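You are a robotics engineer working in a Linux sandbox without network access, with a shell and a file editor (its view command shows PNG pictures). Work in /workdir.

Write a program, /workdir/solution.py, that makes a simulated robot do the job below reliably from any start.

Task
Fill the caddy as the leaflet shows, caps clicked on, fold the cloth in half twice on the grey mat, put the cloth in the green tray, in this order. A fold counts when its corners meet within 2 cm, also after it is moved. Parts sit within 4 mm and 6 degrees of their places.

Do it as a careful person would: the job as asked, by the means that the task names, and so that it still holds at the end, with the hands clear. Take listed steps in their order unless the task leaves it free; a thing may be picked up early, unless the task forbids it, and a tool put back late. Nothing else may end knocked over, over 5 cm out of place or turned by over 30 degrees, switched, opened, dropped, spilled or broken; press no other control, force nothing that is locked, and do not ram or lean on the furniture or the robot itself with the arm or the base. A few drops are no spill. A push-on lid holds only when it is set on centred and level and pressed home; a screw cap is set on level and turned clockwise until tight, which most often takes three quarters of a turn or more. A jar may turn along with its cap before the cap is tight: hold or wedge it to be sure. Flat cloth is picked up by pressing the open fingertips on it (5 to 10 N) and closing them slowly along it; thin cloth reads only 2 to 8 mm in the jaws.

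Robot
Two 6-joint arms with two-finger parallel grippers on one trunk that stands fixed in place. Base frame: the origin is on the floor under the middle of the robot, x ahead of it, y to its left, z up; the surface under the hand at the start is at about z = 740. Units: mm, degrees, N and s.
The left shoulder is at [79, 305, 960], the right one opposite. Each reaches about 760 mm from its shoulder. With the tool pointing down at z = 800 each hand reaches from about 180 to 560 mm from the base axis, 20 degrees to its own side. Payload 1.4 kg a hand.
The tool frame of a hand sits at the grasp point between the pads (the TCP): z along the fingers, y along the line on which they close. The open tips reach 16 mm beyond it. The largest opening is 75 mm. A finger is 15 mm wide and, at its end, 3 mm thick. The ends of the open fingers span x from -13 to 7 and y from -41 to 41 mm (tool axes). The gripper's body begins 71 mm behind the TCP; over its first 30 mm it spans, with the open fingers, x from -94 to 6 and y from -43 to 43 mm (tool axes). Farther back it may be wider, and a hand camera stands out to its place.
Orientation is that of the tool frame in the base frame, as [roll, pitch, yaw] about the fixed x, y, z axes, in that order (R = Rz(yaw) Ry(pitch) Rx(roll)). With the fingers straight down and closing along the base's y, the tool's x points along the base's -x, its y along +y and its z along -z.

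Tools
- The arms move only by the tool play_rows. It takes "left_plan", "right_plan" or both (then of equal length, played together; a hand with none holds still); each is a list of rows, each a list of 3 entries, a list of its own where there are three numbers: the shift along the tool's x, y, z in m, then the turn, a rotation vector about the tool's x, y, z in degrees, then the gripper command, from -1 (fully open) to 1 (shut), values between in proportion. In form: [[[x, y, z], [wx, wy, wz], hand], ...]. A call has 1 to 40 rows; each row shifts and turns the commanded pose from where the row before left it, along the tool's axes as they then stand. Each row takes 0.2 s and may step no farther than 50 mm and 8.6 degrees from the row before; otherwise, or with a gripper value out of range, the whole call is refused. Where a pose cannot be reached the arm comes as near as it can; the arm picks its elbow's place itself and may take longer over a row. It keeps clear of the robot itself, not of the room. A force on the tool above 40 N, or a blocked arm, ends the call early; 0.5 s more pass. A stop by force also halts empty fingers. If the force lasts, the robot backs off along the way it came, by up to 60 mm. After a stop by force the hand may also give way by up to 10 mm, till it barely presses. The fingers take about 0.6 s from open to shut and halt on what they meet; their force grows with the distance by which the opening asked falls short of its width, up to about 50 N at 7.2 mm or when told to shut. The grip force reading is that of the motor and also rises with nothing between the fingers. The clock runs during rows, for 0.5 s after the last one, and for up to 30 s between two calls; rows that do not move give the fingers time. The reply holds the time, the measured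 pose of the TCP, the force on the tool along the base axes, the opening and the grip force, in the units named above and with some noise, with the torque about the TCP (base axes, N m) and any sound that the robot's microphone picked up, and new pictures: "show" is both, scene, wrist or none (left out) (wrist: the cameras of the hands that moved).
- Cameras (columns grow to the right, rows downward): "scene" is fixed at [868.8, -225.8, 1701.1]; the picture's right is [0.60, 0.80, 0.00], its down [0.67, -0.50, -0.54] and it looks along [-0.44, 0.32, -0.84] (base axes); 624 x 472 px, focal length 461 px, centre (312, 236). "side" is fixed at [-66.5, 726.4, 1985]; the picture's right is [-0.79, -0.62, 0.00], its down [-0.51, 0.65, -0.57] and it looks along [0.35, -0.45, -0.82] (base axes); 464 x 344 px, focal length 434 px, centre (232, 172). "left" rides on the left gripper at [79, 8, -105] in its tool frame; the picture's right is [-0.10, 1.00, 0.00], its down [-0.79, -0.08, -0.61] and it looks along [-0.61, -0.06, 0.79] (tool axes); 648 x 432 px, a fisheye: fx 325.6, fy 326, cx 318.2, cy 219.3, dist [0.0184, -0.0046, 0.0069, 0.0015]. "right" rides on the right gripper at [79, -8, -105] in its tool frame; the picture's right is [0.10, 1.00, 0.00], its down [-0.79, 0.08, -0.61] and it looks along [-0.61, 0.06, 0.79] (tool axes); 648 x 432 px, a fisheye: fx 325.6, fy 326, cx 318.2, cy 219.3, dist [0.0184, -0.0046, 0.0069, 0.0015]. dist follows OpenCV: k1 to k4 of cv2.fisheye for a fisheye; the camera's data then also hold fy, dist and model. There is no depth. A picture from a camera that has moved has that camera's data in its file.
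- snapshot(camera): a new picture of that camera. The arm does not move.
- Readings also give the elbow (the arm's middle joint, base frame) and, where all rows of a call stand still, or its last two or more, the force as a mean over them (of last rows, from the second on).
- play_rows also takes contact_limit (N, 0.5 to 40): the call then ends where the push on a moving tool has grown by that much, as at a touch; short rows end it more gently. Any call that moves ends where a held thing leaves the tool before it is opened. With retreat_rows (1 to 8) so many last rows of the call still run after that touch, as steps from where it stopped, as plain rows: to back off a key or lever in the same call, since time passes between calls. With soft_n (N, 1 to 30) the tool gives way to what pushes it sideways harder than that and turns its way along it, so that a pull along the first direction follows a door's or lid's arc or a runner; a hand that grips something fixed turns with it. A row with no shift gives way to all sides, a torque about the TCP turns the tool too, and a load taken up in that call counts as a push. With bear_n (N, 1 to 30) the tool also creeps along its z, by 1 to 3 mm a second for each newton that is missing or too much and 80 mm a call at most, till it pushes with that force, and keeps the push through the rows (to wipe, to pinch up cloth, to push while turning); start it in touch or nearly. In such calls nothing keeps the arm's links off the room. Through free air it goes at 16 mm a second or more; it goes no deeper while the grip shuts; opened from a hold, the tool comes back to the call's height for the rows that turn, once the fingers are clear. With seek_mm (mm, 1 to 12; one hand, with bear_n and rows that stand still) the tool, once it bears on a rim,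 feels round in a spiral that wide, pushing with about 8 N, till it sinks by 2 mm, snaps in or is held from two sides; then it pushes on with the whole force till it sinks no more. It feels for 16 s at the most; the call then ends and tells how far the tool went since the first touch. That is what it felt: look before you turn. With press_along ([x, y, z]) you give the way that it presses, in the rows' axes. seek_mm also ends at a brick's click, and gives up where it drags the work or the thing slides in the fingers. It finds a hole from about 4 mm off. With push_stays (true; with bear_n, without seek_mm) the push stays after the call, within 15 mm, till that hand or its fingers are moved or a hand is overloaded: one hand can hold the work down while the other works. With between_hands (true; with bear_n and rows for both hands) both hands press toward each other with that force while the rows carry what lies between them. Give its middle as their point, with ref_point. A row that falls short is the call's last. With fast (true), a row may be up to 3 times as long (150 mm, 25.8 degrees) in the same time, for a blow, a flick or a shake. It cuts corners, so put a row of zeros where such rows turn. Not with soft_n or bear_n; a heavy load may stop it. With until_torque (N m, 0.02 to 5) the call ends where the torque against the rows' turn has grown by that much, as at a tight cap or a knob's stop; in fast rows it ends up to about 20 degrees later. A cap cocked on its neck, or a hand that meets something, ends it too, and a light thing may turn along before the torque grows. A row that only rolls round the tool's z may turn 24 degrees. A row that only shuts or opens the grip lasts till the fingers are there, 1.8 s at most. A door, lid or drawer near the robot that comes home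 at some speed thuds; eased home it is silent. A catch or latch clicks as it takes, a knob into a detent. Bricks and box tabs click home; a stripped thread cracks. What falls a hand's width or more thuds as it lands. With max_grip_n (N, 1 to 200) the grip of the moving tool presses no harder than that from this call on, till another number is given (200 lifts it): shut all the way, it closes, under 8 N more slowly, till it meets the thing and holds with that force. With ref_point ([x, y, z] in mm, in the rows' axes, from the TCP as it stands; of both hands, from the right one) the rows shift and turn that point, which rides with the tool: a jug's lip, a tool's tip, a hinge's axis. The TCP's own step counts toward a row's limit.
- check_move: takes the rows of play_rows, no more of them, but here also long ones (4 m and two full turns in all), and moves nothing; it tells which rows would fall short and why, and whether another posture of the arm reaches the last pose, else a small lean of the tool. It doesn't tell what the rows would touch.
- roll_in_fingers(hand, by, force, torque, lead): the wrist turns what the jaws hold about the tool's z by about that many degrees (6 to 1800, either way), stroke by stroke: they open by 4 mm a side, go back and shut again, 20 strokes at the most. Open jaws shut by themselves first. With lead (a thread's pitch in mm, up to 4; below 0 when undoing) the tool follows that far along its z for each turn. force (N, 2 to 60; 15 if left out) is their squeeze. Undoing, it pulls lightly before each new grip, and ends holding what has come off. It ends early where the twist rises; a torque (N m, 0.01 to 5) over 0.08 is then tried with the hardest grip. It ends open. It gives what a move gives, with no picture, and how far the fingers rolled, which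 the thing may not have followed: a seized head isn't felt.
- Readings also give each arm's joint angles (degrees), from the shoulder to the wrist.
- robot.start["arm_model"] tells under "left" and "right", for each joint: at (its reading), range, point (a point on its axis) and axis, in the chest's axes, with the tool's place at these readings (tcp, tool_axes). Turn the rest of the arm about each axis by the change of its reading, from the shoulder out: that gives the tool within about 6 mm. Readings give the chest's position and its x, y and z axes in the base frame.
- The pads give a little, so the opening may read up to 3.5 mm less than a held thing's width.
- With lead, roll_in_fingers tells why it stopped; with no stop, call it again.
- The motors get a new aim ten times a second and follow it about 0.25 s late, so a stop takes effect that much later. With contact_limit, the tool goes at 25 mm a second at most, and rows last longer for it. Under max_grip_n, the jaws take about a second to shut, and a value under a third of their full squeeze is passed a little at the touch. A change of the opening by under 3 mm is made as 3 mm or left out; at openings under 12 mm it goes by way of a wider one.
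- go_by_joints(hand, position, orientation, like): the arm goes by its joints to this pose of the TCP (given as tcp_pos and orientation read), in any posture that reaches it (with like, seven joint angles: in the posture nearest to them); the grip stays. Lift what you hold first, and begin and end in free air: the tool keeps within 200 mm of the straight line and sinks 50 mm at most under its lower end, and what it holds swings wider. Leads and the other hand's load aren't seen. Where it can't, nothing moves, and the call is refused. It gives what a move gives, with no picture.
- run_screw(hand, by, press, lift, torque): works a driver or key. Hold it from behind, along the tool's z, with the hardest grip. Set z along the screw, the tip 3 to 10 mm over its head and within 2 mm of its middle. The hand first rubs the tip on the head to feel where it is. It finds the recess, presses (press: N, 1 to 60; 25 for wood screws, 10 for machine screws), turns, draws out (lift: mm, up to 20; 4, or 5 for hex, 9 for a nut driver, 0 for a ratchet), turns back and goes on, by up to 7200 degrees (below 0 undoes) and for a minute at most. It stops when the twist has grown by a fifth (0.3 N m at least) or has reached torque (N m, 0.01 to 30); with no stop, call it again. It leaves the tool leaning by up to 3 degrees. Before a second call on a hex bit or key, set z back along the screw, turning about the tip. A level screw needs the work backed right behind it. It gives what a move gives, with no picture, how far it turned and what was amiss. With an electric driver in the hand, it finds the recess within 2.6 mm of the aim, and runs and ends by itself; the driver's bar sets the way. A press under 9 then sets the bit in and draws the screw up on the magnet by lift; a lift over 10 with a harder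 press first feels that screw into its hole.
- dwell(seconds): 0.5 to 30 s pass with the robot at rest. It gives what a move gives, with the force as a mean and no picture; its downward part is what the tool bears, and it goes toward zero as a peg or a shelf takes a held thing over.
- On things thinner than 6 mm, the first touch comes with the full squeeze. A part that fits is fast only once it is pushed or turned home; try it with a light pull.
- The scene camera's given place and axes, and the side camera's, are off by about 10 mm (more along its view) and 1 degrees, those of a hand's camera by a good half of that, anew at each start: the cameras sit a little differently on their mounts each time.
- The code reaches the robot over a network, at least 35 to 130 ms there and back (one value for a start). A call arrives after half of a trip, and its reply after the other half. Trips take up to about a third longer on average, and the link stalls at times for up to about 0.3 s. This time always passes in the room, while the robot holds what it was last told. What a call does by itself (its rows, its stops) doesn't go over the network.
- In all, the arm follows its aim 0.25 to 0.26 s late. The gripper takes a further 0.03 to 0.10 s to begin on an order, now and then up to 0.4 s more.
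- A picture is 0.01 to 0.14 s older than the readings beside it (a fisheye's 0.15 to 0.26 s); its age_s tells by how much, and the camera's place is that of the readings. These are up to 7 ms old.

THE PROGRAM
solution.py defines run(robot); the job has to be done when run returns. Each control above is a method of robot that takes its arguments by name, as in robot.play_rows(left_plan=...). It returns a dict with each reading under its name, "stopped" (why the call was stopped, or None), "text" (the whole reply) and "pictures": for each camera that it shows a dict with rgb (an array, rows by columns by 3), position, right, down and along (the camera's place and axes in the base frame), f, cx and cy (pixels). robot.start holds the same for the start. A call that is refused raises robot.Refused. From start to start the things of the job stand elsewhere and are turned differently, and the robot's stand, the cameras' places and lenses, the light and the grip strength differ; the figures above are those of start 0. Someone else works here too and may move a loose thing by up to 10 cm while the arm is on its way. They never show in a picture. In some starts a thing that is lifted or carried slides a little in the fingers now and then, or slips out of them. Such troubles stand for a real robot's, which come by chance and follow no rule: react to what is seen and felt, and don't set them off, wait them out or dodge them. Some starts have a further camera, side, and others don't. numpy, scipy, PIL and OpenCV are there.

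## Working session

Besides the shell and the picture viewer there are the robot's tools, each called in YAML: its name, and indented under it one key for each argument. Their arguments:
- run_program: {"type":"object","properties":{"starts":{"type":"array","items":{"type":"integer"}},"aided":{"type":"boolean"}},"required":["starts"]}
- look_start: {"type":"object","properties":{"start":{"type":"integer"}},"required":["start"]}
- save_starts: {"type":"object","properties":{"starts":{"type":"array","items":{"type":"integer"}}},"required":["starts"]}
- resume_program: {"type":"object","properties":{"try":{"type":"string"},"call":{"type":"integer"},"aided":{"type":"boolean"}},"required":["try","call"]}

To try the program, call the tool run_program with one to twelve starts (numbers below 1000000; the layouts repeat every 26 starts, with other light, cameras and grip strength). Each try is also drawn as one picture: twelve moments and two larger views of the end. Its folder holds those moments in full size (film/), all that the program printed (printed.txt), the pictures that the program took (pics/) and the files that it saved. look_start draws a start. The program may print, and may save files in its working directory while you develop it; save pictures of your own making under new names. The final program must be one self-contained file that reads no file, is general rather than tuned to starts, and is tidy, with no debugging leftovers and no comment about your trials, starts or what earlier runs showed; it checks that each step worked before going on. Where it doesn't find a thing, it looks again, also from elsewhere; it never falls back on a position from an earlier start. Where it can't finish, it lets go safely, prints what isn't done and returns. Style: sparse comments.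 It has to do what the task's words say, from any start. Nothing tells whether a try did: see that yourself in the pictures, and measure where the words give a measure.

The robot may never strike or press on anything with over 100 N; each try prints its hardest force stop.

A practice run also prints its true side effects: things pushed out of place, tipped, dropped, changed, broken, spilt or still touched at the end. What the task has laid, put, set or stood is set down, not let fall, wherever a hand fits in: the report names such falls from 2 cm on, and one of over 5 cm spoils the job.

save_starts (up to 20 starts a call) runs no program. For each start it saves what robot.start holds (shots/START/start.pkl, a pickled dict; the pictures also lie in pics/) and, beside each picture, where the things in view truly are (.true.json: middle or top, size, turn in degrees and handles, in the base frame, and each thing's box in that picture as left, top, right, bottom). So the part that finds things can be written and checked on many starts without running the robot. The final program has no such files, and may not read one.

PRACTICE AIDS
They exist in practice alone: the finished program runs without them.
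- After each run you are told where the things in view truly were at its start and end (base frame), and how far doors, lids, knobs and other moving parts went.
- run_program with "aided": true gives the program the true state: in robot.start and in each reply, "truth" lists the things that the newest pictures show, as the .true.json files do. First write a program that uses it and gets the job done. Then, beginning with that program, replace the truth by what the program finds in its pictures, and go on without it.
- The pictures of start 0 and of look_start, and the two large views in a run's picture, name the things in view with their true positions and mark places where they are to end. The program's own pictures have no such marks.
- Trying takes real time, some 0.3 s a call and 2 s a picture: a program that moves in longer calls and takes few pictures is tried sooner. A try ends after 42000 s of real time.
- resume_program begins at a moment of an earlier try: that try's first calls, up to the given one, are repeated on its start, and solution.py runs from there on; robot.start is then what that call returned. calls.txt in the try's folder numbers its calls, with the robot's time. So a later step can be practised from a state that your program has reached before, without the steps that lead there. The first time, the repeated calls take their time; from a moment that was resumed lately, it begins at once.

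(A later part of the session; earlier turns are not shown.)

View /workdir/tmp/a.png

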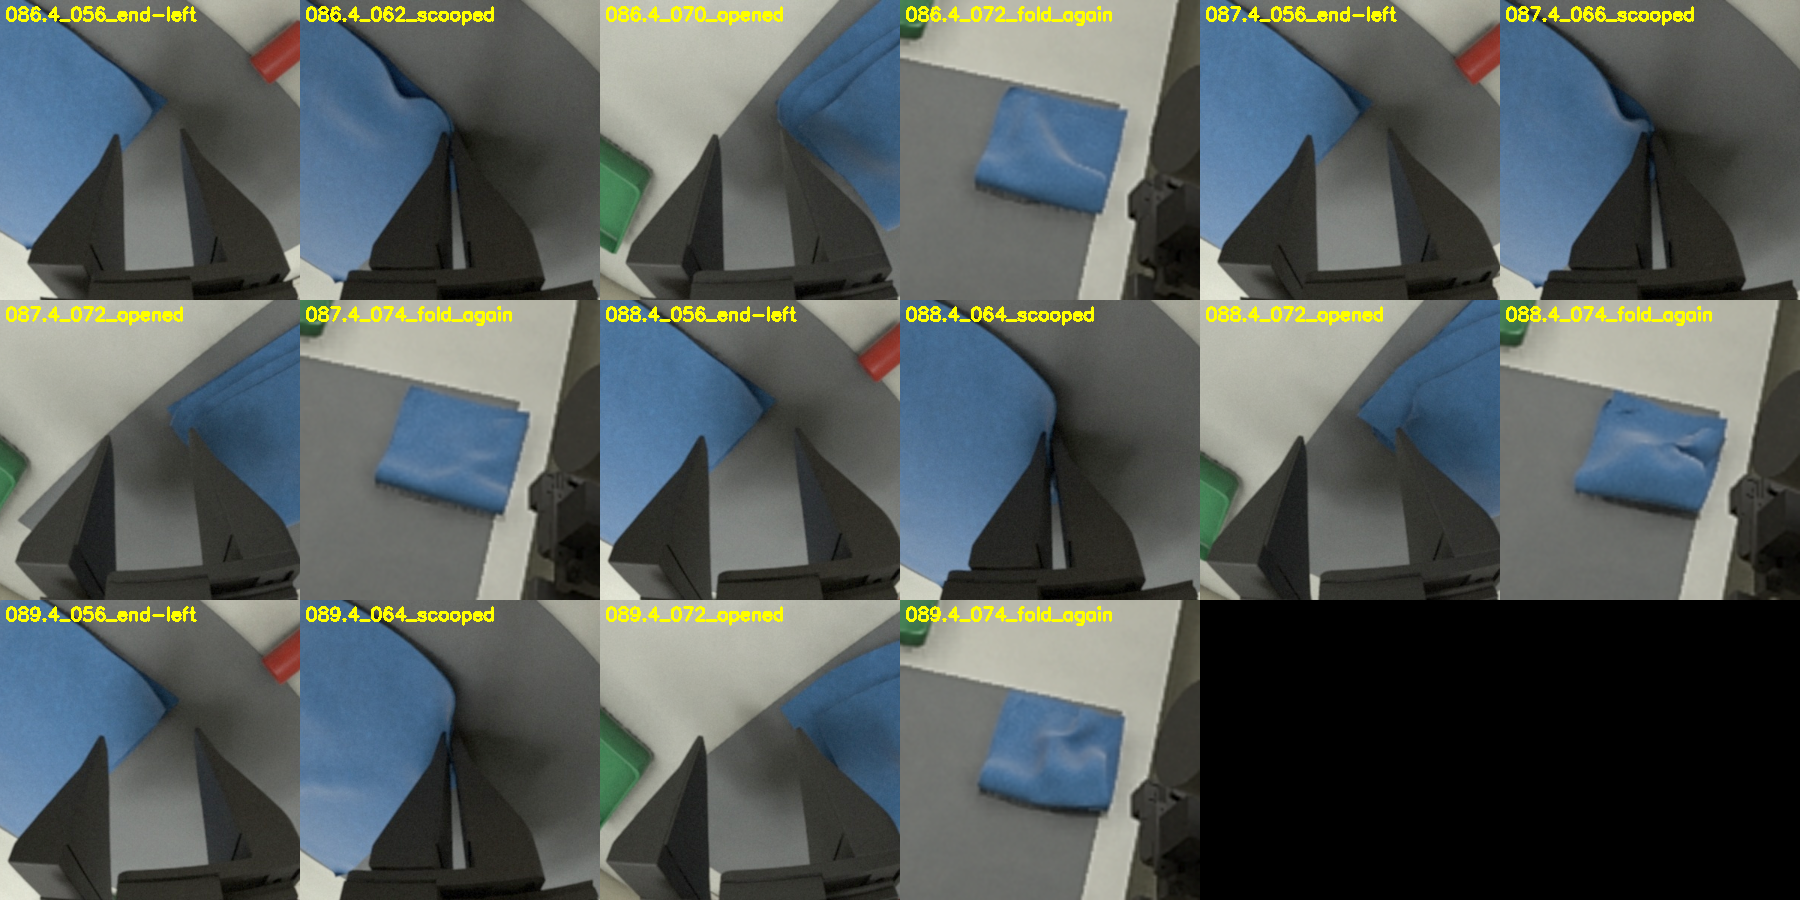

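```bash
cd /workdir
python3 - <<'E'
from ed import *
sub('src/m_cloth.py',"hinge = target - (K('travel', depth) - K('on', 0)) * onward","hinge = target - K('hx', 14) * ahead - K('hy', 7) * across")
sub('src/m_cloth.py',"K('deep', 30)","K('deep', 28)")
sub('src/l_pinch.py',"(1.5 if layers == 1 else K('high', 5))","(1.5 if layers == 1 else K('high%d' % layers, 1 + 2 * layers))")
block('src/l_pinch.py','    def straddle(','    def spread(','''    def straddle(self, arm, tool, gap=0.):
        """Both fingers slide over the ground and gather what lies between them; tells whether they hold it."""
        self.touch(arm, tool, -7 * UP)
        self.play({arm: np.linspace(arm.order, self.bearing_on(arm, -1.5 * UP, fingertip(tool.R)), 3)[1:]})
        self.fingers(arm, tool.R[:, 1])  # dev
        widths = np.r_[np.linspace(arm.opening, 13, int(arm.opening / 6))[1:], gap, gap]
        with suppress(Slipped):
            self.play({arm: [arm.order] * len(widths)}, [jaw(width) for width in widths])
        self.fingers(arm, tool.R[:, 1])  # dev
        with suppress(Slipped):
            self.relax(arm)
        return arm.opening > HELD

''')
s=open('src/m_cloth.py').read()
s=s[:s.index('    def draping(')]+'''    def draping(self, arm, corner, out, depth):
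        """The hand's side to grip with, the way that the corners are to point in the tray and the poses that lead there: the least slanted choice."""
        options = []
        for arm.facing, yaw, reach in product(K('facings', (-1, 1)), (45, 135, 225, 315), (1, .85, .7)):
            with suppress(Stuck):
                way = rot(2, yaw) @ self.tray.pose.R[:, 0]
                end, closing = level(self.tray.pose.p + K('corner', 82) * way, TABLE + 4), rot(2, K('mode', 90)) @ way
                poses = [self.over(arm, corner, out, depth, OPEN) if K('mode', 90) == 90 else self.astride(arm, corner, -out, arm.facing, depth, 4)]
                poses += [self.holding(arm, end - reach * back * way + up * UP, closing) for back, up in K('drape', DRAPE)]
                slants = np.array([1 + pose.R[2, 2] for pose in poses])
                options.append((slants.mean() + slants[0] + 2 * slants[-1] + 1 - reach + 2 * (poses[-1].R[:, 1] @ np.cross(UP, closing)) ** 2, arm.facing, way, poses[1:]))
        if not options:
            raise Stuck('the tray is out of reach')
        return min(options, key=lambda option: option[0])[1:]

    def stow(self):
        """The right hand lifts the pack by its four corners and trails it into the tray."""
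        arm, (corner, edges), depth = self.right, self.stack, K('deepest', 24)
        out, width = unit(sum(edges)), min(2 * depth + 22, OPEN)
        self.find(self.tray)
        self.park(self.left)
        arm.facing, way, poses = self.draping(arm, corner, out, depth)
        log('   drape', arm.facing, 'out %.0f' % bearing(way), 'tilts', np.degrees(np.arccos([-p.R[2, 2] for p in poses])).round())  # dev
        if K('mode', 90) == 90:
            self.hover(arm, self.over(arm, corner, out, depth, width), width)
            view = self.look(arm)
            seen = cloth_corner([view], corner, *edges, MAT + 4)
            self.tell('end', seen, view)  # dev
            corner = corner if seen is None else seen
            self.straddle(arm, self.over(arm, corner, out, depth, width), K('gap4', 0))
        else:
            corner, held = self.pick(arm, corner, edges, depth, 4, [arm.facing])
        lift = lambda *vias: self.carry({arm: [self.holding(arm, corner - (depth + back) * out + up * UP, rot(2, K('mode', 90)) @ out) for back, up in vias]})
        lift((8, 45))
        self.tell('lifted', None, self.look(arm))  # dev
        lift((45, 125), (110, 210), (130, 250))
        self.carry({arm: poses[:1]})
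        self.carry({arm: poses[1:]}, 12)
        self.tell('laid')  # dev
        self.carry({arm: [arm.tool()] * 4}, 5, K('wide4', 30))
        self.carry({arm: [self.holding(arm, self.tip(arm) + 50 * UP, rot(2, K('mode', 90)) @ way)]})
        self.tell('opened', None, self.look(arm))  # dev
'''
open('src/m_cloth.py','w').write(s)
E
./var.sh 083 "[dict(mode=90,deepest=20),dict(mode=0,deepest=30)]" dbg cdbg cgo
```

```text
(no output)
```

resume_program:
  try: "083_start0"
  call: 50
  aided: true

```text
start 0: the program ran to its end; ended at 234 s after 44 calls; force stops 0; side effects: none; picture: runs/090_start0/film.png
truly, at the start (base frame, mm): marker caddy middle [598.0, 318.0, 764.0], turned 62.0 degrees; black marker middle [373.0, 447.0, 755.0], turned -90.0 degrees; blue marker middle [373.0, 535.0, 755.0], turned -90.0 degrees; red marker middle [373.0, 405.0, 755.0], turned -90.0 degrees; green marker middle [373.0, 491.0, 755.0], turned -90.0 degrees; board eraser middle [590.0, 507.0, 755.0], turned 161.0 degrees; board spray bottle middle [312.0, 299.0, 798.0], turned 27.0 degrees; black marker cap middle [473.0, 379.0, 750.0], turned 96.0 degrees; blue marker cap middle [448.0, 322.0, 750.0], turned 25.0 degrees; red marker cap middle [458.0, 271.0, 750.0], turned -10.0 degrees; green marker cap middle [359.0, 366.0, 750.0], turned -173.0 degrees; cloth middle [445.0, 37.0, 744.0], its own corners [[273.0, 169.0, 741.0], [312.0, -134.0, 743.0], [617.0, -90.0, 743.0], [580.0, 196.0, 743.0]], 99% lying open; grey mat top [484.0, 45.0, 742.0], turned -90.0 degrees; tray top [589.0, -276.0, 744.0], turned -92.0 degrees
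truly, at the end (base frame, mm): marker caddy middle [598.0, 318.0, 764.0], turned 62.0 degrees; black marker middle [373.0, 447.0, 755.0], turned -90.0 degrees; blue marker middle [373.0, 535.0, 755.0], turned -90.0 degrees; red marker middle [373.0, 405.0, 755.0], turned -90.0 degrees; green marker middle [373.0, 491.0, 755.0], turned -90.0 degrees; board eraser middle [590.0, 507.0, 755.0], turned 161.0 degrees; board spray bottle middle [312.0, 299.0, 798.0], turned 27.0 degrees; black marker cap middle [473.0, 379.0, 750.0], turned 96.0 degrees; blue marker cap middle [448.0, 322.0, 750.0], turned 25.0 degrees; red marker cap middle [458.0, 271.0, 750.0], turned -10.0 degrees; green marker cap middle [359.0, 366.0, 750.0], turned -173.0 degrees; cloth middle [627.0, -288.0, 764.0], its own corners [[529.0, -212.0, 783.0], [546.0, -202.0, 771.0], [552.0, -202.0, 758.0], [625.0, -413.0, 741.0]], 27% lying open; grey mat top [484.0, 45.0, 742.0], turned -90.0 degrees; tray top [589.0, -276.0, 744.0], turned -92.0 degrees
calls 94 real 202
```

resume_program:
  try: "083_start4"
  call: 53
  aided: true

```text
start 4: the program ran to its end; ended at 257 s after 48 calls; force stops 0; side effects: none; picture: runs/091_start4/film.png
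truly, at the start (base frame, mm): marker caddy middle [601.0, 348.0, 763.0], turned 131.0 degrees; black marker middle [373.0, 447.0, 755.0], turned -90.0 degrees; blue marker middle [373.0, 535.0, 755.0], turned -90.0 degrees; red marker middle [373.0, 405.0, 755.0], turned -90.0 degrees; green marker middle [373.0, 491.0, 755.0], turned -90.0 degrees; board eraser middle [580.0, 525.0, 755.0], turned 60.0 degrees; board spray bottle middle [388.0, 284.0, 798.0], turned -156.0 degrees; black marker cap middle [320.0, 331.0, 750.0], turned -85.0 degrees; blue marker cap middle [431.0, 357.0, 750.0], turned -128.0 degrees; red marker cap middle [476.0, 251.0, 751.0], turned 85.0 degrees; green marker cap middle [487.0, 554.0, 750.0], turned 136.0 degrees; cloth middle [511.0, 55.0, 744.0], its own corners [[341.0, 189.0, 743.0], [376.0, -115.0, 743.0], [681.0, -74.0, 743.0], [648.0, 213.0, 743.0]], 99% lying open; grey mat top [484.0, 45.0, 742.0], turned -90.0 degrees; tray top [662.0, -274.0, 744.0], turned -88.0 degrees
truly, at the end (base frame, mm): marker caddy middle [601.0, 348.0, 763.0], turned 131.0 degrees; black marker middle [373.0, 447.0, 755.0], turned -90.0 degrees; blue marker middle [373.0, 535.0, 755.0], turned -90.0 degrees; red marker middle [373.0, 405.0, 755.0], turned -90.0 degrees; green marker middle [373.0, 491.0, 755.0], turned -90.0 degrees; board eraser middle [580.0, 525.0, 755.0], turned 60.0 degrees; board spray bottle middle [388.0, 284.0, 798.0], turned -156.0 degrees; black marker cap middle [320.0, 331.0, 750.0], turned -85.0 degrees; blue marker cap middle [431.0, 357.0, 750.0], turned -128.0 degrees; red marker cap middle [476.0, 251.0, 751.0], turned 85.0 degrees; green marker cap middle [487.0, 554.0, 750.0], turned 136.0 degrees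; cloth middle [693.0, -278.0, 763.0], its own corners [[599.0, -215.0, 753.0], [606.0, -215.0, 756.0], [786.0, -397.0, 759.0], [595.0, -216.0, 748.0]], 23% lying open; grey mat top [484.0, 45.0, 742.0], turned -90.0 degrees; tray top [662.0, -274.0, 744.0], turned -88.0 degrees
calls 101 real 260
```

```bash
cd /workdir && for r in 090 091; do ./cs.sh $r | grep -v "^FOLD\|^VAR"; done; ./cv.sh 6 '09[01]*/v_*[pe][en]ed*' '09[01]*/v_*lifted*' '09[01]*/s_*'; ls runs/09[01]*/ck*
```

```text
== runs/090_start0
end 5.5,-0.2 pinch left tilt 10 z 0.4 5.6 -> 2.7 inner slid 3.0 opening 1.7
scooped 59 3, -5, 2| -3, 15, 13| 271 291 top 19 1.7 35.9 
laid 63 -10, 9, 8| -2, 15, 10| 20, 238, 2| SPREAD 239 xy 239 top 43 1.7 35.9 
opened 66 3, -4, 12| 7, 6, 8| 20, 239, 2| SPREAD 244 xy 244 top 42 35.7 35.9 
 drape 1 out 133 tilts [57. 46. 32. 20. 9. 0.]
end 4.7,-5.4 pinch right tilt 1 z 0.0 0.3 -> -0.5 inner slid -32.2 opening 4.8
lifted 86 3, -3, 19| 6, -2, 9| 25, 226,-53| SPREAD 241 xy 230 top 80 74.8 4.6 
laid 89 -6, 5, 20| -7, 3, 6| 77,-206,-20| SPREAD 230 xy 227 top 63 74.8 4.4 
opened 92 -23, -10, 25| -6, 0, 13| 73,-211,-17| SPREAD 227 xy 225 top 62 74.8 30.0 
STOW 94 -23, -10, 25| -6, 0, 13| 73,-211,-17| SPREAD 227 xy 225 top 62 74.8 30.0 
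== runs/091_start4
end 1.0,-0.1 pinch left tilt 10 z -0.5 4.9 -> 2.1 inner slid 4.1 opening 2.3
scooped 66 0, -1, -2| -4, 16, 14| 271 288 top 16 2.3 35.7 
laid 71 -11, 8, 17| 5, 3, 14| -13, 7, 19| SPREAD 24 xy 18 top 35 2.1 35.7 
opened 74 5, 4, 3| 8, 0, 12| -1, 1, 10| SPREAD 14 xy 9 top 28 35.9 35.7 
 drape -1 out 138 tilts [68. 64. 52. 35. 23. 15.]
end 10.8,-8.7 pinch right tilt 16 z 0.4 9.4 -> 6.2 inner slid 6.2 opening 3.0
scooped 90 -10, 17, 8| -9, 14, 19| -15, 12, 9| SPREAD 25 xy 20 top 30 74.9 3.0 
lifted 92 -17, 19, 47| -16, 20, 58| -16, 22, 48| SPREAD 63 xy 27 top 67 74.9 2.9 
laid 96 -176, 175, -5| -181, 170, 7| -181, 169, -4| SPREAD 248 xy 248 top 62 74.9 2.7 
opened 99 -192, 177, -6| -185, 177, -3| -196, 176,-11| SPREAD 263 xy 263 top 55 74.9 30.2 
STOW 101 -192, 177, -6| -185, 177, -3| -196, 176,-11| SPREAD 263 xy 263 top 55 74.9 30.2 
runs/090_start0/ck_68_fold-again_151.1.pkl
runs/090_start0/ck_94_stow_233.9.pkl
runs/091_start4/ck_101_stow_256.9.pkl
runs/091_start4/ck_76_fold-again_170.4.pkl
```

View /workdir/tmp/a.png

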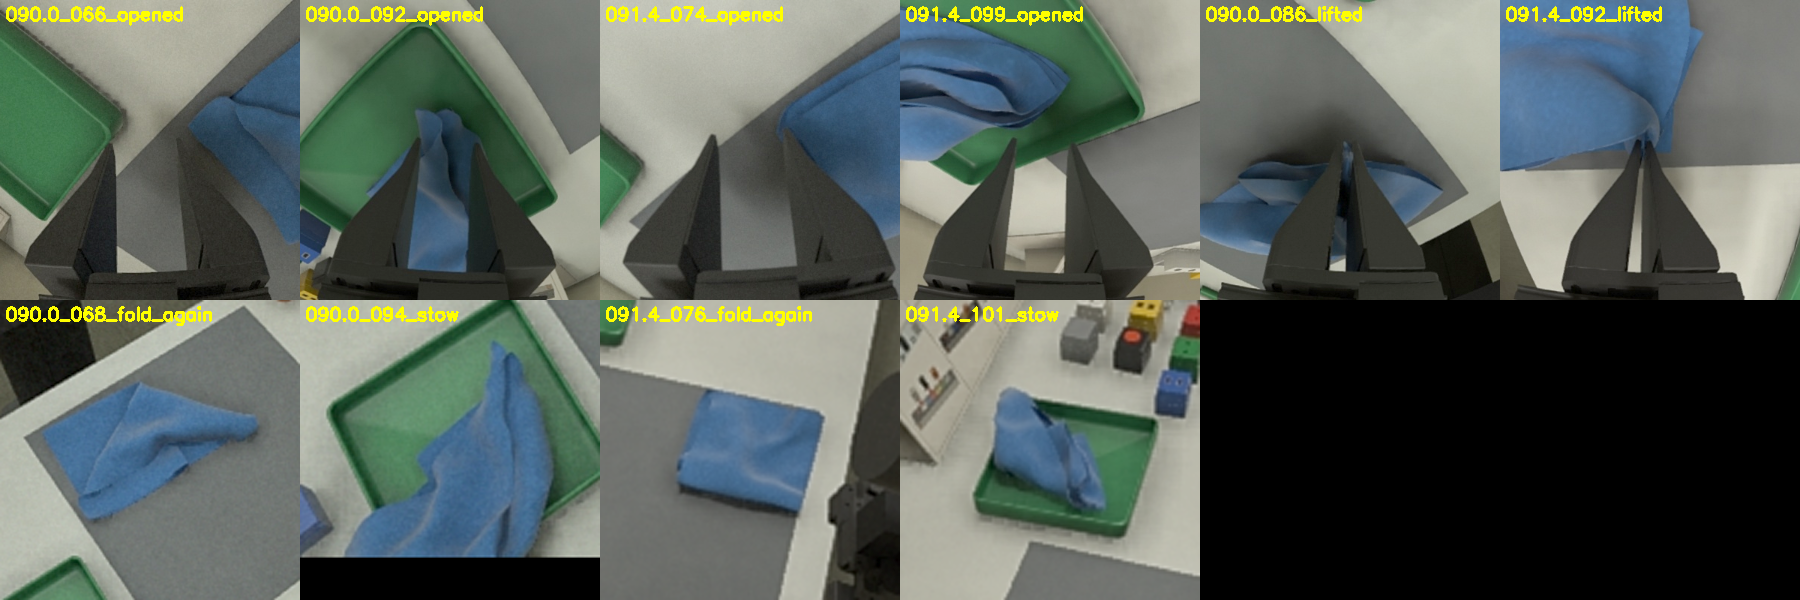

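```bash
cd /workdir
python3 - <<'E'
from ed import *
sub('src/l_pinch.py',"(1.5 if layers == 1 else K('high%d' % layers, 1 + 2 * layers))","K('thick', 1.3) * layers * (depth + out) / (depth - 4)")
block('src/m_cloth.py','    def pick(','    def unroll(','''    def pick(self, arm, corner, edges, depth, layers, facings):
        """Looks at a corner, whose edges face two ways, and scoops it up; returns its place and whether it is held."""
        def place(out):
            for twist, arm.facing in product((0, 10, -10, 20, -20, 30, -30), facings):
                way = rot(2, twist) @ -outward
                with suppress(Stuck):
                    return self.astride(arm, corner, way, arm.facing, depth, layers, out), way
            raise Stuck('the cloth is out of reach')

        outward = unit(sum(edges))
        self.hover(arm, place(6)[0], depth + 6)
        view, facings = self.look(arm), [arm.facing]
        seen = cloth_corner([view], corner, *edges, self.ground(corner) + 2 * layers - 1)
        self.tell('end ' + arm.side, seen, view)  # dev
        seen = corner if seen is None else seen
        if layers == 1:
            corner = seen
            return corner, self.scoop(arm, *place(6))
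        beyond = (seen - corner) @ outward
        corner, out = corner + (seen - corner - beyond * outward) / 2, 5 + max(beyond, 0)
        self.grip([arm], depth + out)
        held = self.sweep_up(arm, *place(arm.opening - depth), arm.opening)
        self.tell('scooped', None, self.look(arm))  # dev
        return corner, held

''')
sub('src/l_pinch.py',"K('side', 1.)","K('side', .6)")
sub('src/m_cloth.py',"K('deep', 28)","K('deep', 32)")
E
./var.sh 091 "[dict(mode=0,deepest=36),dict(mode=0,deepest=44),dict(mode=180,deepest=36)]" dbg cdbg cgo
```

```text
(no output)
```

resume_program:
  try: "091_start4"
  call: 76
  aided: true

```text
start 4: the program ran to its end; ended at 259 s after 25 calls; force stops 0; side effects: none; picture: runs/092_start4/film.png
truly, at the start (base frame, mm): marker caddy middle [601.0, 348.0, 763.0], turned 131.0 degrees; black marker middle [373.0, 447.0, 755.0], turned -90.0 degrees; blue marker middle [373.0, 535.0, 755.0], turned -90.0 degrees; red marker middle [373.0, 405.0, 755.0], turned -90.0 degrees; green marker middle [373.0, 491.0, 755.0], turned -90.0 degrees; board eraser middle [580.0, 525.0, 755.0], turned 60.0 degrees; board spray bottle middle [388.0, 284.0, 798.0], turned -156.0 degrees; black marker cap middle [320.0, 331.0, 750.0], turned -85.0 degrees; blue marker cap middle [431.0, 357.0, 750.0], turned -128.0 degrees; red marker cap middle [476.0, 251.0, 751.0], turned 85.0 degrees; green marker cap middle [487.0, 554.0, 750.0], turned 136.0 degrees; cloth middle [511.0, 55.0, 744.0], its own corners [[341.0, 189.0, 743.0], [376.0, -115.0, 743.0], [681.0, -74.0, 743.0], [648.0, 213.0, 743.0]], 99% lying open; grey mat top [484.0, 45.0, 742.0], turned -90.0 degrees; tray top [662.0, -274.0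, 744.0], turned -88.0 degrees
truly, at the end (base frame, mm): marker caddy middle [601.0, 348.0, 763.0], turned 131.0 degrees; black marker middle [373.0, 447.0, 755.0], turned -90.0 degrees; blue marker middle [373.0, 535.0, 755.0], turned -90.0 degrees; red marker middle [373.0, 405.0, 755.0], turned -90.0 degrees; green marker middle [373.0, 491.0, 755.0], turned -90.0 degrees; board eraser middle [580.0, 525.0, 755.0], turned 60.0 degrees; board spray bottle middle [388.0, 284.0, 798.0], turned -156.0 degrees; black marker cap middle [320.0, 331.0, 750.0], turned -85.0 degrees; blue marker cap middle [431.0, 357.0, 750.0], turned -128.0 degrees; red marker cap middle [476.0, 251.0, 751.0], turned 85.0 degrees; green marker cap middle [487.0, 554.0, 750.0], turned 136.0 degrees; cloth middle [681.0, -259.0, 765.0], its own corners [[587.0, -217.0, 768.0], [594.0, -218.0, 767.0], [728.0, -325.0, 754.0], [584.0, -201.0, 767.0]], 25% lying open; grey mat top [484.0, 45.0, 742.0], turned -90.0 degrees; tray top [662.0, -274.0, 744.0], turned -88.0 degrees
calls 101 real 172
```

resume_program:
  try: "091_start4"
  call: 76
  aided: true

```text
start 4: the program ran to its end; ended at 255 s after 25 calls; force stops 0; side effects: none; picture: runs/093_start4/film.png
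truly, at the start (base frame, mm): marker caddy middle [601.0, 348.0, 763.0], turned 131.0 degrees; black marker middle [373.0, 447.0, 755.0], turned -90.0 degrees; blue marker middle [373.0, 535.0, 755.0], turned -90.0 degrees; red marker middle [373.0, 405.0, 755.0], turned -90.0 degrees; green marker middle [373.0, 491.0, 755.0], turned -90.0 degrees; board eraser middle [580.0, 525.0, 755.0], turned 60.0 degrees; board spray bottle middle [388.0, 284.0, 798.0], turned -156.0 degrees; black marker cap middle [320.0, 331.0, 750.0], turned -85.0 degrees; blue marker cap middle [431.0, 357.0, 750.0], turned -128.0 degrees; red marker cap middle [476.0, 251.0, 751.0], turned 85.0 degrees; green marker cap middle [487.0, 554.0, 750.0], turned 136.0 degrees; cloth middle [511.0, 55.0, 744.0], its own corners [[341.0, 189.0, 743.0], [376.0, -115.0, 743.0], [681.0, -74.0, 743.0], [648.0, 213.0, 743.0]], 99% lying open; grey mat top [484.0, 45.0, 742.0], turned -90.0 degrees; tray top [662.0, -274.0, 744.0], turned -88.0 degrees
truly, at the end (base frame, mm): marker caddy middle [601.0, 348.0, 763.0], turned 131.0 degrees; black marker middle [373.0, 447.0, 755.0], turned -90.0 degrees; blue marker middle [373.0, 535.0, 755.0], turned -90.0 degrees; red marker middle [373.0, 405.0, 755.0], turned -90.0 degrees; green marker middle [373.0, 491.0, 755.0], turned -90.0 degrees; board eraser middle [580.0, 525.0, 755.0], turned 60.0 degrees; board spray bottle middle [388.0, 284.0, 798.0], turned -156.0 degrees; black marker cap middle [320.0, 331.0, 750.0], turned -85.0 degrees; blue marker cap middle [431.0, 357.0, 750.0], turned -128.0 degrees; red marker cap middle [476.0, 251.0, 751.0], turned 85.0 degrees; green marker cap middle [487.0, 554.0, 750.0], turned 136.0 degrees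; cloth middle [660.0, -254.0, 757.0], its own corners [[587.0, -216.0, 760.0], [595.0, -218.0, 774.0], [599.0, -225.0, 761.0], [566.0, -207.0, 745.0]], 23% lying open; grey mat top [484.0, 45.0, 742.0], turned -90.0 degrees; tray top [662.0, -274.0, 744.0], turned -88.0 degrees
calls 101 real 192
```

resume_program:
  try: "091_start4"
  call: 76
  aided: true

```text
start 4: the program ran to its end; ended at 244 s after 26 calls; force stops 0; side effects: none; picture: runs/094_start4/film.png
truly, at the start (base frame, mm): marker caddy middle [601.0, 348.0, 763.0], turned 131.0 degrees; black marker middle [373.0, 447.0, 755.0], turned -90.0 degrees; blue marker middle [373.0, 535.0, 755.0], turned -90.0 degrees; red marker middle [373.0, 405.0, 755.0], turned -90.0 degrees; green marker middle [373.0, 491.0, 755.0], turned -90.0 degrees; board eraser middle [580.0, 525.0, 755.0], turned 60.0 degrees; board spray bottle middle [388.0, 284.0, 798.0], turned -156.0 degrees; black marker cap middle [320.0, 331.0, 750.0], turned -85.0 degrees; blue marker cap middle [431.0, 357.0, 750.0], turned -128.0 degrees; red marker cap middle [476.0, 251.0, 751.0], turned 85.0 degrees; green marker cap middle [487.0, 554.0, 750.0], turned 136.0 degrees; cloth middle [511.0, 55.0, 744.0], its own corners [[341.0, 189.0, 743.0], [376.0, -115.0, 743.0], [681.0, -74.0, 743.0], [648.0, 213.0, 743.0]], 99% lying open; grey mat top [484.0, 45.0, 742.0], turned -90.0 degrees; tray top [662.0, -274.0, 744.0], turned -88.0 degrees
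truly, at the end (base frame, mm): marker caddy middle [601.0, 348.0, 763.0], turned 131.0 degrees; black marker middle [373.0, 447.0, 755.0], turned -90.0 degrees; blue marker middle [373.0, 535.0, 755.0], turned -90.0 degrees; red marker middle [373.0, 405.0, 755.0], turned -90.0 degrees; green marker middle [373.0, 491.0, 755.0], turned -90.0 degrees; board eraser middle [580.0, 525.0, 755.0], turned 60.0 degrees; board spray bottle middle [388.0, 284.0, 798.0], turned -156.0 degrees; black marker cap middle [320.0, 331.0, 750.0], turned -85.0 degrees; blue marker cap middle [431.0, 357.0, 750.0], turned -128.0 degrees; red marker cap middle [476.0, 251.0, 751.0], turned 85.0 degrees; green marker cap middle [487.0, 554.0, 750.0], turned 136.0 degrees; cloth middle [665.0, -255.0, 765.0], its own corners [[606.0, -343.0, 749.0], [604.0, -349.0, 750.0], [623.0, -187.0, 764.0], [600.0, -345.0, 753.0]], 23% lying open; grey mat top [484.0, 45.0, 742.0], turned -90.0 degrees; tray top [662.0, -274.0, 744.0], turned -88.0 degrees
calls 102 real 134
```

```bash
cd /workdir && for r in 092 093 094; do ./cs.sh $r | grep -v "^FOLD\|^VAR\|^STOW"; done; ./cv.sh 4 '09[2-4]*/[vs]_*[dw].*'
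```

```text
== runs/092_start4
 drape -1 out 138 tilts [68. 64. 52. 34. 23. 13.]
end 11.8,-9.6 pinch right tilt 10 z -0.1 9.4 -> 3.6 inner slid 0.2 opening 5.3
scooped 90 -12, 24, 19| -11, 22, 26| -13, 22, 29| SPREAD 38 xy 26 top 30 74.9 3.4 
lifted 92 -26, 21, 56| -26, 21, 64| -23, 16, 65| SPREAD 72 xy 33 top 66 74.9 3.2 
laid 96 -116, 101, 20| -120, 98, 28| -123, 98, 29| SPREAD 160 xy 157 top 59 74.9 3.0 
opened 99 -144, 104, 14| -137, 103, 13| -147, 120, 13| SPREAD 190 xy 190 top 59 74.9 30.0 
== runs/093_start4
 drape -1 out 139 tilts [68. 64. 48. 35. 23. 13.]
end 11.7,-9.6 pinch right tilt 8 z 0.1 8.5 -> 4.8 inner slid 0.4 opening 4.6
scooped 90 -1, -2, 7| 4, 1, 13| -1, -2, 32| SPREAD 32 xy 6 top 40 74.9 4.6 
lifted 92 4, 1, 7| 2, -8, 11| 10, -15, 28| SPREAD 33 xy 18 top 76 74.9 4.6 
laid 96 -9, -7, 5| -2, 1, 14| -14, -3, 31| SPREAD 34 xy 14 top 54 74.9 4.6 
opened 99 -12, 9, -1| -4, 7, 13| -33, 17,-16| SPREAD 42 xy 38 top 43 74.9 29.6 
== runs/094_start4
 drape -1 out -131 tilts [68. 62. 48. 35. 23. 13.]
end 12.6,-8.6 pinch right tilt 10 z 0.2 9.5 -> 5.7 inner slid 0.4 opening 4.2
scooped 92 -8, 24, 24| -5, 25, 24| -9, 22, 32| SPREAD 40 xy 25 top 33 74.9 4.0 
lifted 94 -22, 31, 59| -19, 34, 59| -25, 30, 67| SPREAD 78 xy 39 top 68 74.9 3.6 
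laid 97 -2,-146, 14| -1,-148, 14| -4,-144, 20| SPREAD 149 xy 148 top 69 74.9 3.6 
opened 100 -13,-156,-15| -15,-162,-14| -19,-159,-11| SPREAD 164 xy 163 top 68 74.9 29.6 
```

View /workdir/tmp/a.png

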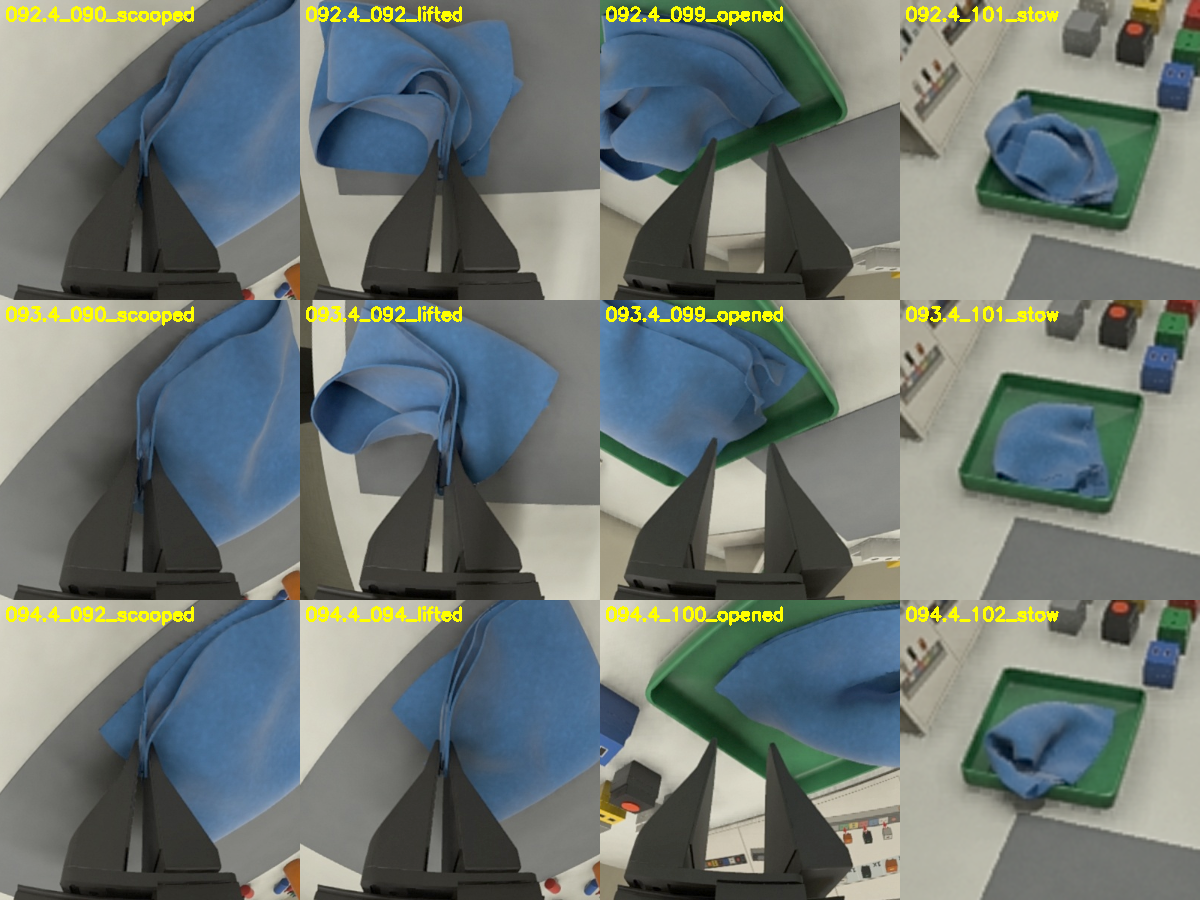

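```bash
cd /workdir
python3 - <<'E'
import json,glob,numpy as np
for s in range(26):
    for f in glob.glob('/workdir/shots/%d/**/*scene*.true.json'%s,recursive=True)[:1]:
        d=json.load(open(f)); d=d if isinstance(d,list) else d.get('things',d)
        c=np.array([t for t in d if t['name']=='cloth'][0]['own_corners']); e=c[1]-c[0]
        print(s,'%.0f'%np.degrees(np.arctan2(e[1],e[0])),end=' | ')
E
python3 - <<'E'
from ed import *
s=open('src/m_cloth.py').read()
s=s[:s.index('    def draping(')]+'''    def draping(self, arm, grip, skew):
        """The hand's side to grip with, the way that the corners are to point in the tray and the poses that lead there: the least slanted choice."""
        options = []
        for arm.facing, yaw, reach in product(K('facings', (-1, 1)), (45, 135, 225, 315), (1, .85, .7, .55)):
            with suppress(Stuck):
                way = rot(2, yaw) @ self.tray.pose.R[:, 0]
                closing = rot(2, skew) @ way
                end = level(self.tray.pose.p + K('corner', 115) * way - K('advance', 25) * closing, TABLE + 4)
                poses = [grip()] + [self.holding(arm, end - reach * back * way + up * UP, closing) for back, up in K('drape', DRAPE)]
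                slants = np.array([1 + pose.R[2, 2] for pose in poses])
                options.append((slants.mean() + slants[0] + 2 * slants[-1] + 1 - reach + 2 * (poses[-1].R[:, 1] @ np.cross(UP, closing)) ** 2, arm.facing, closing, poses[1:]))
        if not options:
            raise Stuck('the tray is out of reach')
        return min(options, key=lambda option: option[0])[1:]

    def stow(self):
        """The right hand lifts the pack by its four corners and trails it into the tray."""
        arm, (corner, edges), depth = self.right, self.stack, K('deepest', 34)
        out, width, skew = unit(sum(edges)), min(2 * depth + 30, OPEN), K('skew', 45)
        way = rot(2, -skew) @ -out
        self.find(self.tray)
        self.park(self.left)
        if skew == 90:
            grip = lambda: self.over(arm, corner, out, depth, width)
        else:
            width = depth + 14
            grip = lambda: self.astride(arm, corner - K('aside', 15) * edges[0], way, arm.facing, depth, 4, 14)
        arm.facing, closing, poses = self.draping(arm, grip, K('mode', skew))
        log('   drape', arm.facing, 'closing %.0f' % bearing(closing), 'tilts', np.degrees(np.arccos([-p.R[2, 2] for p in poses])).round())  # dev
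        self.hover(arm, grip(), width)
        self.straddle(arm, grip()) if skew == 90 else self.sweep_up(arm, grip(), way, arm.opening)
        self.tell('scooped', None, self.look(arm))  # dev
        start = level(self.tip(arm))
        lift = lambda *vias: self.carry({arm: [self.holding(arm, start - back * out + up * UP, way) for back, up in vias]})
        lift((0, 35))
        self.tell('lifted', None, self.look(arm))  # dev
        if self.corners()[:, 2].min() < MAT + 12: raise Stuck('missed')  # dev
        lift((35, 125), (100, 210), (120, 250))
        self.carry({arm: poses[:1]})
        self.carry({arm: poses[1:]}, 12)
        self.tell('laid')  # dev
        wide = K('wide4', 24)
        self.carry({arm: [arm.tool().shifted(k * K('forth', .5) * wide / 4 * closing) for k in (1, 2, 3, 4)]}, 5, wide)
        self.carry({arm: [self.holding(arm, self.tip(arm) + up * UP + on * K('forth', .5) * closing, closing) for on, up in ((10, 15), (30, 50))]})
        self.tell('opened', None, self.look(arm))  # dev
'''
open('src/m_cloth.py','w').write(s)
sub('src/l_pinch.py',"K('thick', 1.3) * layers","{1: 1.1, 2: K('t2', 3), 4: K('t4', 7.5)}[layers]")
sub('dev/cgo.py',"except Exception:","except Stuck as e: log('STUCK', e)\n    except Exception:")
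E
./var.sh 091 "[dict(),dict(deepest=38,aside=10),dict(skew=90,deepest=10,forth=0,advance=0,corner=90),dict(skew=90,deepest=17,forth=0,advance=0,corner=85)]" dbg cdbg cgo
```

```text
0 -83 | 1 -79 | 2 -84 | 3 -79 | 4 -83 | 5 -83 | 6 -83 | 7 -84 | 8 -93 | 9 -89 | 10 -82 | 11 -90 | 12 -83 | 13 -84 | 14 -88 | 15 -85 | 16 -78 | 17 -77 | 18 -83 | 19 -77 | 20 -78 | 21 -84 | 22 -82 | 23 -83 | 24 -85 | 25 -82 | 
```

resume_program:
  try: "091_start4"
  call: 76
  aided: true

```text
start 4: the program ran to its end; ended at 213 s after 14 calls; force stops 0; side effects: wb cloth is still touched; picture: runs/095_start4/film.png
truly, at the start (base frame, mm): marker caddy middle [601.0, 348.0, 763.0], turned 131.0 degrees; black marker middle [373.0, 447.0, 755.0], turned -90.0 degrees; blue marker middle [373.0, 535.0, 755.0], turned -90.0 degrees; red marker middle [373.0, 405.0, 755.0], turned -90.0 degrees; green marker middle [373.0, 491.0, 755.0], turned -90.0 degrees; board eraser middle [580.0, 525.0, 755.0], turned 60.0 degrees; board spray bottle middle [388.0, 284.0, 798.0], turned -156.0 degrees; black marker cap middle [320.0, 331.0, 750.0], turned -85.0 degrees; blue marker cap middle [431.0, 357.0, 750.0], turned -128.0 degrees; red marker cap middle [476.0, 251.0, 751.0], turned 85.0 degrees; green marker cap middle [487.0, 554.0, 750.0], turned 136.0 degrees; cloth middle [511.0, 55.0, 744.0], its own corners [[341.0, 189.0, 743.0], [376.0, -115.0, 743.0], [681.0, -74.0, 743.0], [648.0, 213.0, 743.0]], 99% lying open; grey mat top [484.0, 45.0, 742.0], turned -90.0 degrees; tray top [662.0, -274.0, 744.0], turned -88.0 degrees
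truly, at the end (base frame, mm): marker caddy middle [601.0, 348.0, 763.0], turned 131.0 degrees; black marker middle [373.0, 447.0, 755.0], turned -90.0 degrees; blue marker middle [373.0, 535.0, 755.0], turned -90.0 degrees; red marker middle [373.0, 405.0, 755.0], turned -90.0 degrees; green marker middle [373.0, 491.0, 755.0], turned -90.0 degrees; board eraser middle [580.0, 525.0, 755.0], turned 60.0 degrees; board spray bottle middle [388.0, 284.0, 798.0], turned -156.0 degrees; black marker cap middle [320.0, 331.0, 750.0], turned -85.0 degrees; blue marker cap middle [431.0, 357.0, 750.0], turned -128.0 degrees; red marker cap middle [476.0, 251.0, 751.0], turned 85.0 degrees; green marker cap middle [487.0, 554.0, 750.0], turned 136.0 degrees; cloth middle [367.0, -56.0, 756.0], its own corners [[430.0, -95.0, 794.0], [445.0, -93.0, 769.0], [429.0, -120.0, 743.0], [435.0, -94.0, 805.0]], 25% lying open; grey mat top [484.0, 45.0, 742.0], turned -90.0 degrees; tray top [662.0, -274.0, 744.0], turned -88.0 degrees; green tray middle [662.0, -274.0, 755.0], turned -88.0 degrees; blue charging module middle [559.0, -440.0, 762.0], turned -87.0 degrees
calls 90 real 58
```

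resume_program:
  try: "091_start4"
  call: 76
  aided: true

```text
start 4: the program ran to its end; ended at 245 s after 23 calls; force stops 0; side effects: none; picture: runs/096_start4/film.png
truly, at the start (base frame, mm): marker caddy middle [601.0, 348.0, 763.0], turned 131.0 degrees; black marker middle [373.0, 447.0, 755.0], turned -90.0 degrees; blue marker middle [373.0, 535.0, 755.0], turned -90.0 degrees; red marker middle [373.0, 405.0, 755.0], turned -90.0 degrees; green marker middle [373.0, 491.0, 755.0], turned -90.0 degrees; board eraser middle [580.0, 525.0, 755.0], turned 60.0 degrees; board spray bottle middle [388.0, 284.0, 798.0], turned -156.0 degrees; black marker cap middle [320.0, 331.0, 750.0], turned -85.0 degrees; blue marker cap middle [431.0, 357.0, 750.0], turned -128.0 degrees; red marker cap middle [476.0, 251.0, 751.0], turned 85.0 degrees; green marker cap middle [487.0, 554.0, 750.0], turned 136.0 degrees; cloth middle [511.0, 55.0, 744.0], its own corners [[341.0, 189.0, 743.0], [376.0, -115.0, 743.0], [681.0, -74.0, 743.0], [648.0, 213.0, 743.0]], 99% lying open; grey mat top [484.0, 45.0, 742.0], turned -90.0 degrees; tray top [662.0, -274.0, 744.0], turned -88.0 degrees
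truly, at the end (base frame, mm): marker caddy middle [601.0, 348.0, 763.0], turned 131.0 degrees; black marker middle [373.0, 447.0, 755.0], turned -90.0 degrees; blue marker middle [373.0, 535.0, 755.0], turned -90.0 degrees; red marker middle [373.0, 405.0, 755.0], turned -90.0 degrees; green marker middle [373.0, 491.0, 755.0], turned -90.0 degrees; board eraser middle [580.0, 525.0, 755.0], turned 60.0 degrees; board spray bottle middle [388.0, 284.0, 798.0], turned -156.0 degrees; black marker cap middle [320.0, 331.0, 750.0], turned -85.0 degrees; blue marker cap middle [431.0, 357.0, 750.0], turned -128.0 degrees; red marker cap middle [476.0, 251.0, 751.0], turned 85.0 degrees; green marker cap middle [487.0, 554.0, 750.0], turned 136.0 degrees; cloth middle [651.0, -257.0, 770.0], its own corners [[610.0, -194.0, 783.0], [598.0, -195.0, 765.0], [623.0, -194.0, 747.0], [566.0, -211.0, 759.0]], 17% lying open; grey mat top [484.0, 45.0, 742.0], turned -90.0 degrees; tray top [662.0, -274.0, 744.0], turned -88.0 degrees
calls 99 real 144
```

resume_program:
  try: "091_start4"
  call: 76
  aided: true

```text
start 4: the program ran to its end; ended at 262 s after 24 calls; force stops 0; side effects: none; picture: runs/097_start4/film.png
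truly, at the start (base frame, mm): marker caddy middle [601.0, 348.0, 763.0], turned 131.0 degrees; black marker middle [373.0, 447.0, 755.0], turned -90.0 degrees; blue marker middle [373.0, 535.0, 755.0], turned -90.0 degrees; red marker middle [373.0, 405.0, 755.0], turned -90.0 degrees; green marker middle [373.0, 491.0, 755.0], turned -90.0 degrees; board eraser middle [580.0, 525.0, 755.0], turned 60.0 degrees; board spray bottle middle [388.0, 284.0, 798.0], turned -156.0 degrees; black marker cap middle [320.0, 331.0, 750.0], turned -85.0 degrees; blue marker cap middle [431.0, 357.0, 750.0], turned -128.0 degrees; red marker cap middle [476.0, 251.0, 751.0], turned 85.0 degrees; green marker cap middle [487.0, 554.0, 750.0], turned 136.0 degrees; cloth middle [511.0, 55.0, 744.0], its own corners [[341.0, 189.0, 743.0], [376.0, -115.0, 743.0], [681.0, -74.0, 743.0], [648.0, 213.0, 743.0]], 99% lying open; grey mat top [484.0, 45.0, 742.0], turned -90.0 degrees; tray top [662.0, -274.0, 744.0], turned -88.0 degrees
truly, at the end (base frame, mm): marker caddy middle [601.0, 348.0, 763.0], turned 131.0 degrees; black marker middle [373.0, 447.0, 755.0], turned -90.0 degrees; blue marker middle [373.0, 535.0, 755.0], turned -90.0 degrees; red marker middle [373.0, 405.0, 755.0], turned -90.0 degrees; green marker middle [373.0, 491.0, 755.0], turned -90.0 degrees; board eraser middle [580.0, 525.0, 755.0], turned 60.0 degrees; board spray bottle middle [388.0, 284.0, 798.0], turned -156.0 degrees; black marker cap middle [320.0, 331.0, 750.0], turned -85.0 degrees; blue marker cap middle [431.0, 357.0, 750.0], turned -128.0 degrees; red marker cap middle [476.0, 251.0, 751.0], turned 85.0 degrees; green marker cap middle [487.0, 554.0, 750.0], turned 136.0 degrees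; cloth middle [672.0, -260.0, 761.0], its own corners [[590.0, -208.0, 752.0], [596.0, -193.0, 749.0], [608.0, -204.0, 751.0], [591.0, -203.0, 764.0]], 20% lying open; grey mat top [484.0, 45.0, 742.0], turned -90.0 degrees; tray top [662.0, -274.0, 744.0], turned -88.0 degrees
calls 100 real 182
```

resume_program:
  try: "091_start4"
  call: 76
  aided: true

```text
start 4: the program ran to its end; ended at 258 s after 23 calls; force stops 0; side effects: none; picture: runs/098_start4/film.png
truly, at the start (base frame, mm): marker caddy middle [601.0, 348.0, 763.0], turned 131.0 degrees; black marker middle [373.0, 447.0, 755.0], turned -90.0 degrees; blue marker middle [373.0, 535.0, 755.0], turned -90.0 degrees; red marker middle [373.0, 405.0, 755.0], turned -90.0 degrees; green marker middle [373.0, 491.0, 755.0], turned -90.0 degrees; board eraser middle [580.0, 525.0, 755.0], turned 60.0 degrees; board spray bottle middle [388.0, 284.0, 798.0], turned -156.0 degrees; black marker cap middle [320.0, 331.0, 750.0], turned -85.0 degrees; blue marker cap middle [431.0, 357.0, 750.0], turned -128.0 degrees; red marker cap middle [476.0, 251.0, 751.0], turned 85.0 degrees; green marker cap middle [487.0, 554.0, 750.0], turned 136.0 degrees; cloth middle [511.0, 55.0, 744.0], its own corners [[341.0, 189.0, 743.0], [376.0, -115.0, 743.0], [681.0, -74.0, 743.0], [648.0, 213.0, 743.0]], 99% lying open; grey mat top [484.0, 45.0, 742.0], turned -90.0 degrees; tray top [662.0, -274.0, 744.0], turned -88.0 degrees
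truly, at the end (base frame, mm): marker caddy middle [601.0, 348.0, 763.0], turned 131.0 degrees; black marker middle [373.0, 447.0, 755.0], turned -90.0 degrees; blue marker middle [373.0, 535.0, 755.0], turned -90.0 degrees; red marker middle [373.0, 405.0, 755.0], turned -90.0 degrees; green marker middle [373.0, 491.0, 755.0], turned -90.0 degrees; board eraser middle [580.0, 525.0, 755.0], turned 60.0 degrees; board spray bottle middle [388.0, 284.0, 798.0], turned -156.0 degrees; black marker cap middle [320.0, 331.0, 750.0], turned -85.0 degrees; blue marker cap middle [431.0, 357.0, 750.0], turned -128.0 degrees; red marker cap middle [476.0, 251.0, 751.0], turned 85.0 degrees; green marker cap middle [487.0, 554.0, 750.0], turned 136.0 degrees; cloth middle [649.0, -264.0, 762.0], its own corners [[595.0, -359.0, 765.0], [588.0, -346.0, 761.0], [600.0, -338.0, 752.0], [614.0, -348.0, 768.0]], 21% lying open; grey mat top [484.0, 45.0, 742.0], turned -90.0 degrees; tray top [662.0, -274.0, 744.0], turned -88.0 degrees
calls 99 real 181
```

```bash
cd /workdir && for r in 095 096 097 098; do ./cs.sh $r | grep -v "^FOLD\|^VAR\|^STOW"; done; ./cv.sh 4 '09[5-8]*/[vs]_*[dw].*'
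```

```text
== runs/095_start4
 drape -1 closing -176 tilts [56. 49. 36. 24. 15. 28.] pinch right tilt 15 z 0.4 12.1 -> 7.7 inner slid 5.3 opening 3.6
scooped 88 -0, 18, 25| 13, 26, 0| 5, 17, 37| SPREAD 41 xy 30 top 38 74.9 3.6 
lifted 90 0, 25, 51| 15, 27, 26| 5, 26, 62| SPREAD 67 xy 31 top 66 74.9 3.6 
STUCK missed
== runs/096_start4
 drape -1 closing -177 tilts [56. 49. 36. 27. 15. 31.] pinch right tilt 13 z -0.2 10.8 -> 9.5 inner slid 3.5 opening 4.0
scooped 89 -4, -8, 41| -8, -5, 23| -3, -7, 42| SPREAD 43 xy 9 top 46 74.9 4.0 
lifted 91 -5, 2, 42| -7, 1, 23| -2, 3, 42| SPREAD 42 xy 7 top 69 74.9 4.0 
laid 94 11, -6, 28| -3, -17, 19| -4, -21, 36| SPREAD 42 xy 22 top 80 74.9 3.0 
opened 97 -13, -0, 36| -25, -2, 18| -57, -18, 12| SPREAD 61 xy 59 top 77 74.9 23.6 
== runs/097_start4
 drape 1 closing -132 tilts [67. 60. 46. 31. 20. 11.] pinch right tilt 1 z 1.9 2.3 -> 1.7 inner slid -18.5 opening 5.1
scooped 90 5, -3, -3| 9, -14, -3| 5, -2, 16| SPREAD 23 xy 17 top 31 74.9 5.1 
lifted 92 5, -3, -2| 9, -14, -3| 5, -2, 16| SPREAD 23 xy 17 top 62 74.9 5.1 
laid 95 -7, 5, 0| -11, 12, -7| -6, 5, 17| SPREAD 25 xy 16 top 52 74.9 4.6 
opened 98 -18, -4, 1| -12, 11, -2| -17, 1, 13| SPREAD 21 xy 18 top 44 74.9 23.6 
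== runs/098_start4
 drape -1 closing -41 tilts [59. 47. 34. 23. 15. 3.] pinch right tilt 3 z 2.2 1.5 -> 2.5 inner slid -39.3 opening 4.9
scooped 89 1, -3, 23| 2, 2, 15| -3, 4, 18| SPREAD 23 xy 8 top 47 74.9 4.9 
lifted 91 1, -4, 23| 2, 1, 15| -3, 3, 18| SPREAD 23 xy 8 top 76 74.9 4.8 
laid 94 -5, -1, 26| 1, 1, 16| 18, 2, 20| SPREAD 27 xy 23 top 61 74.9 4.6 
opened 97 -4, -21, 13| -12, -8, 9| 14, -10, 16| SPREAD 27 xy 26 top 58 74.9 23.6 
```

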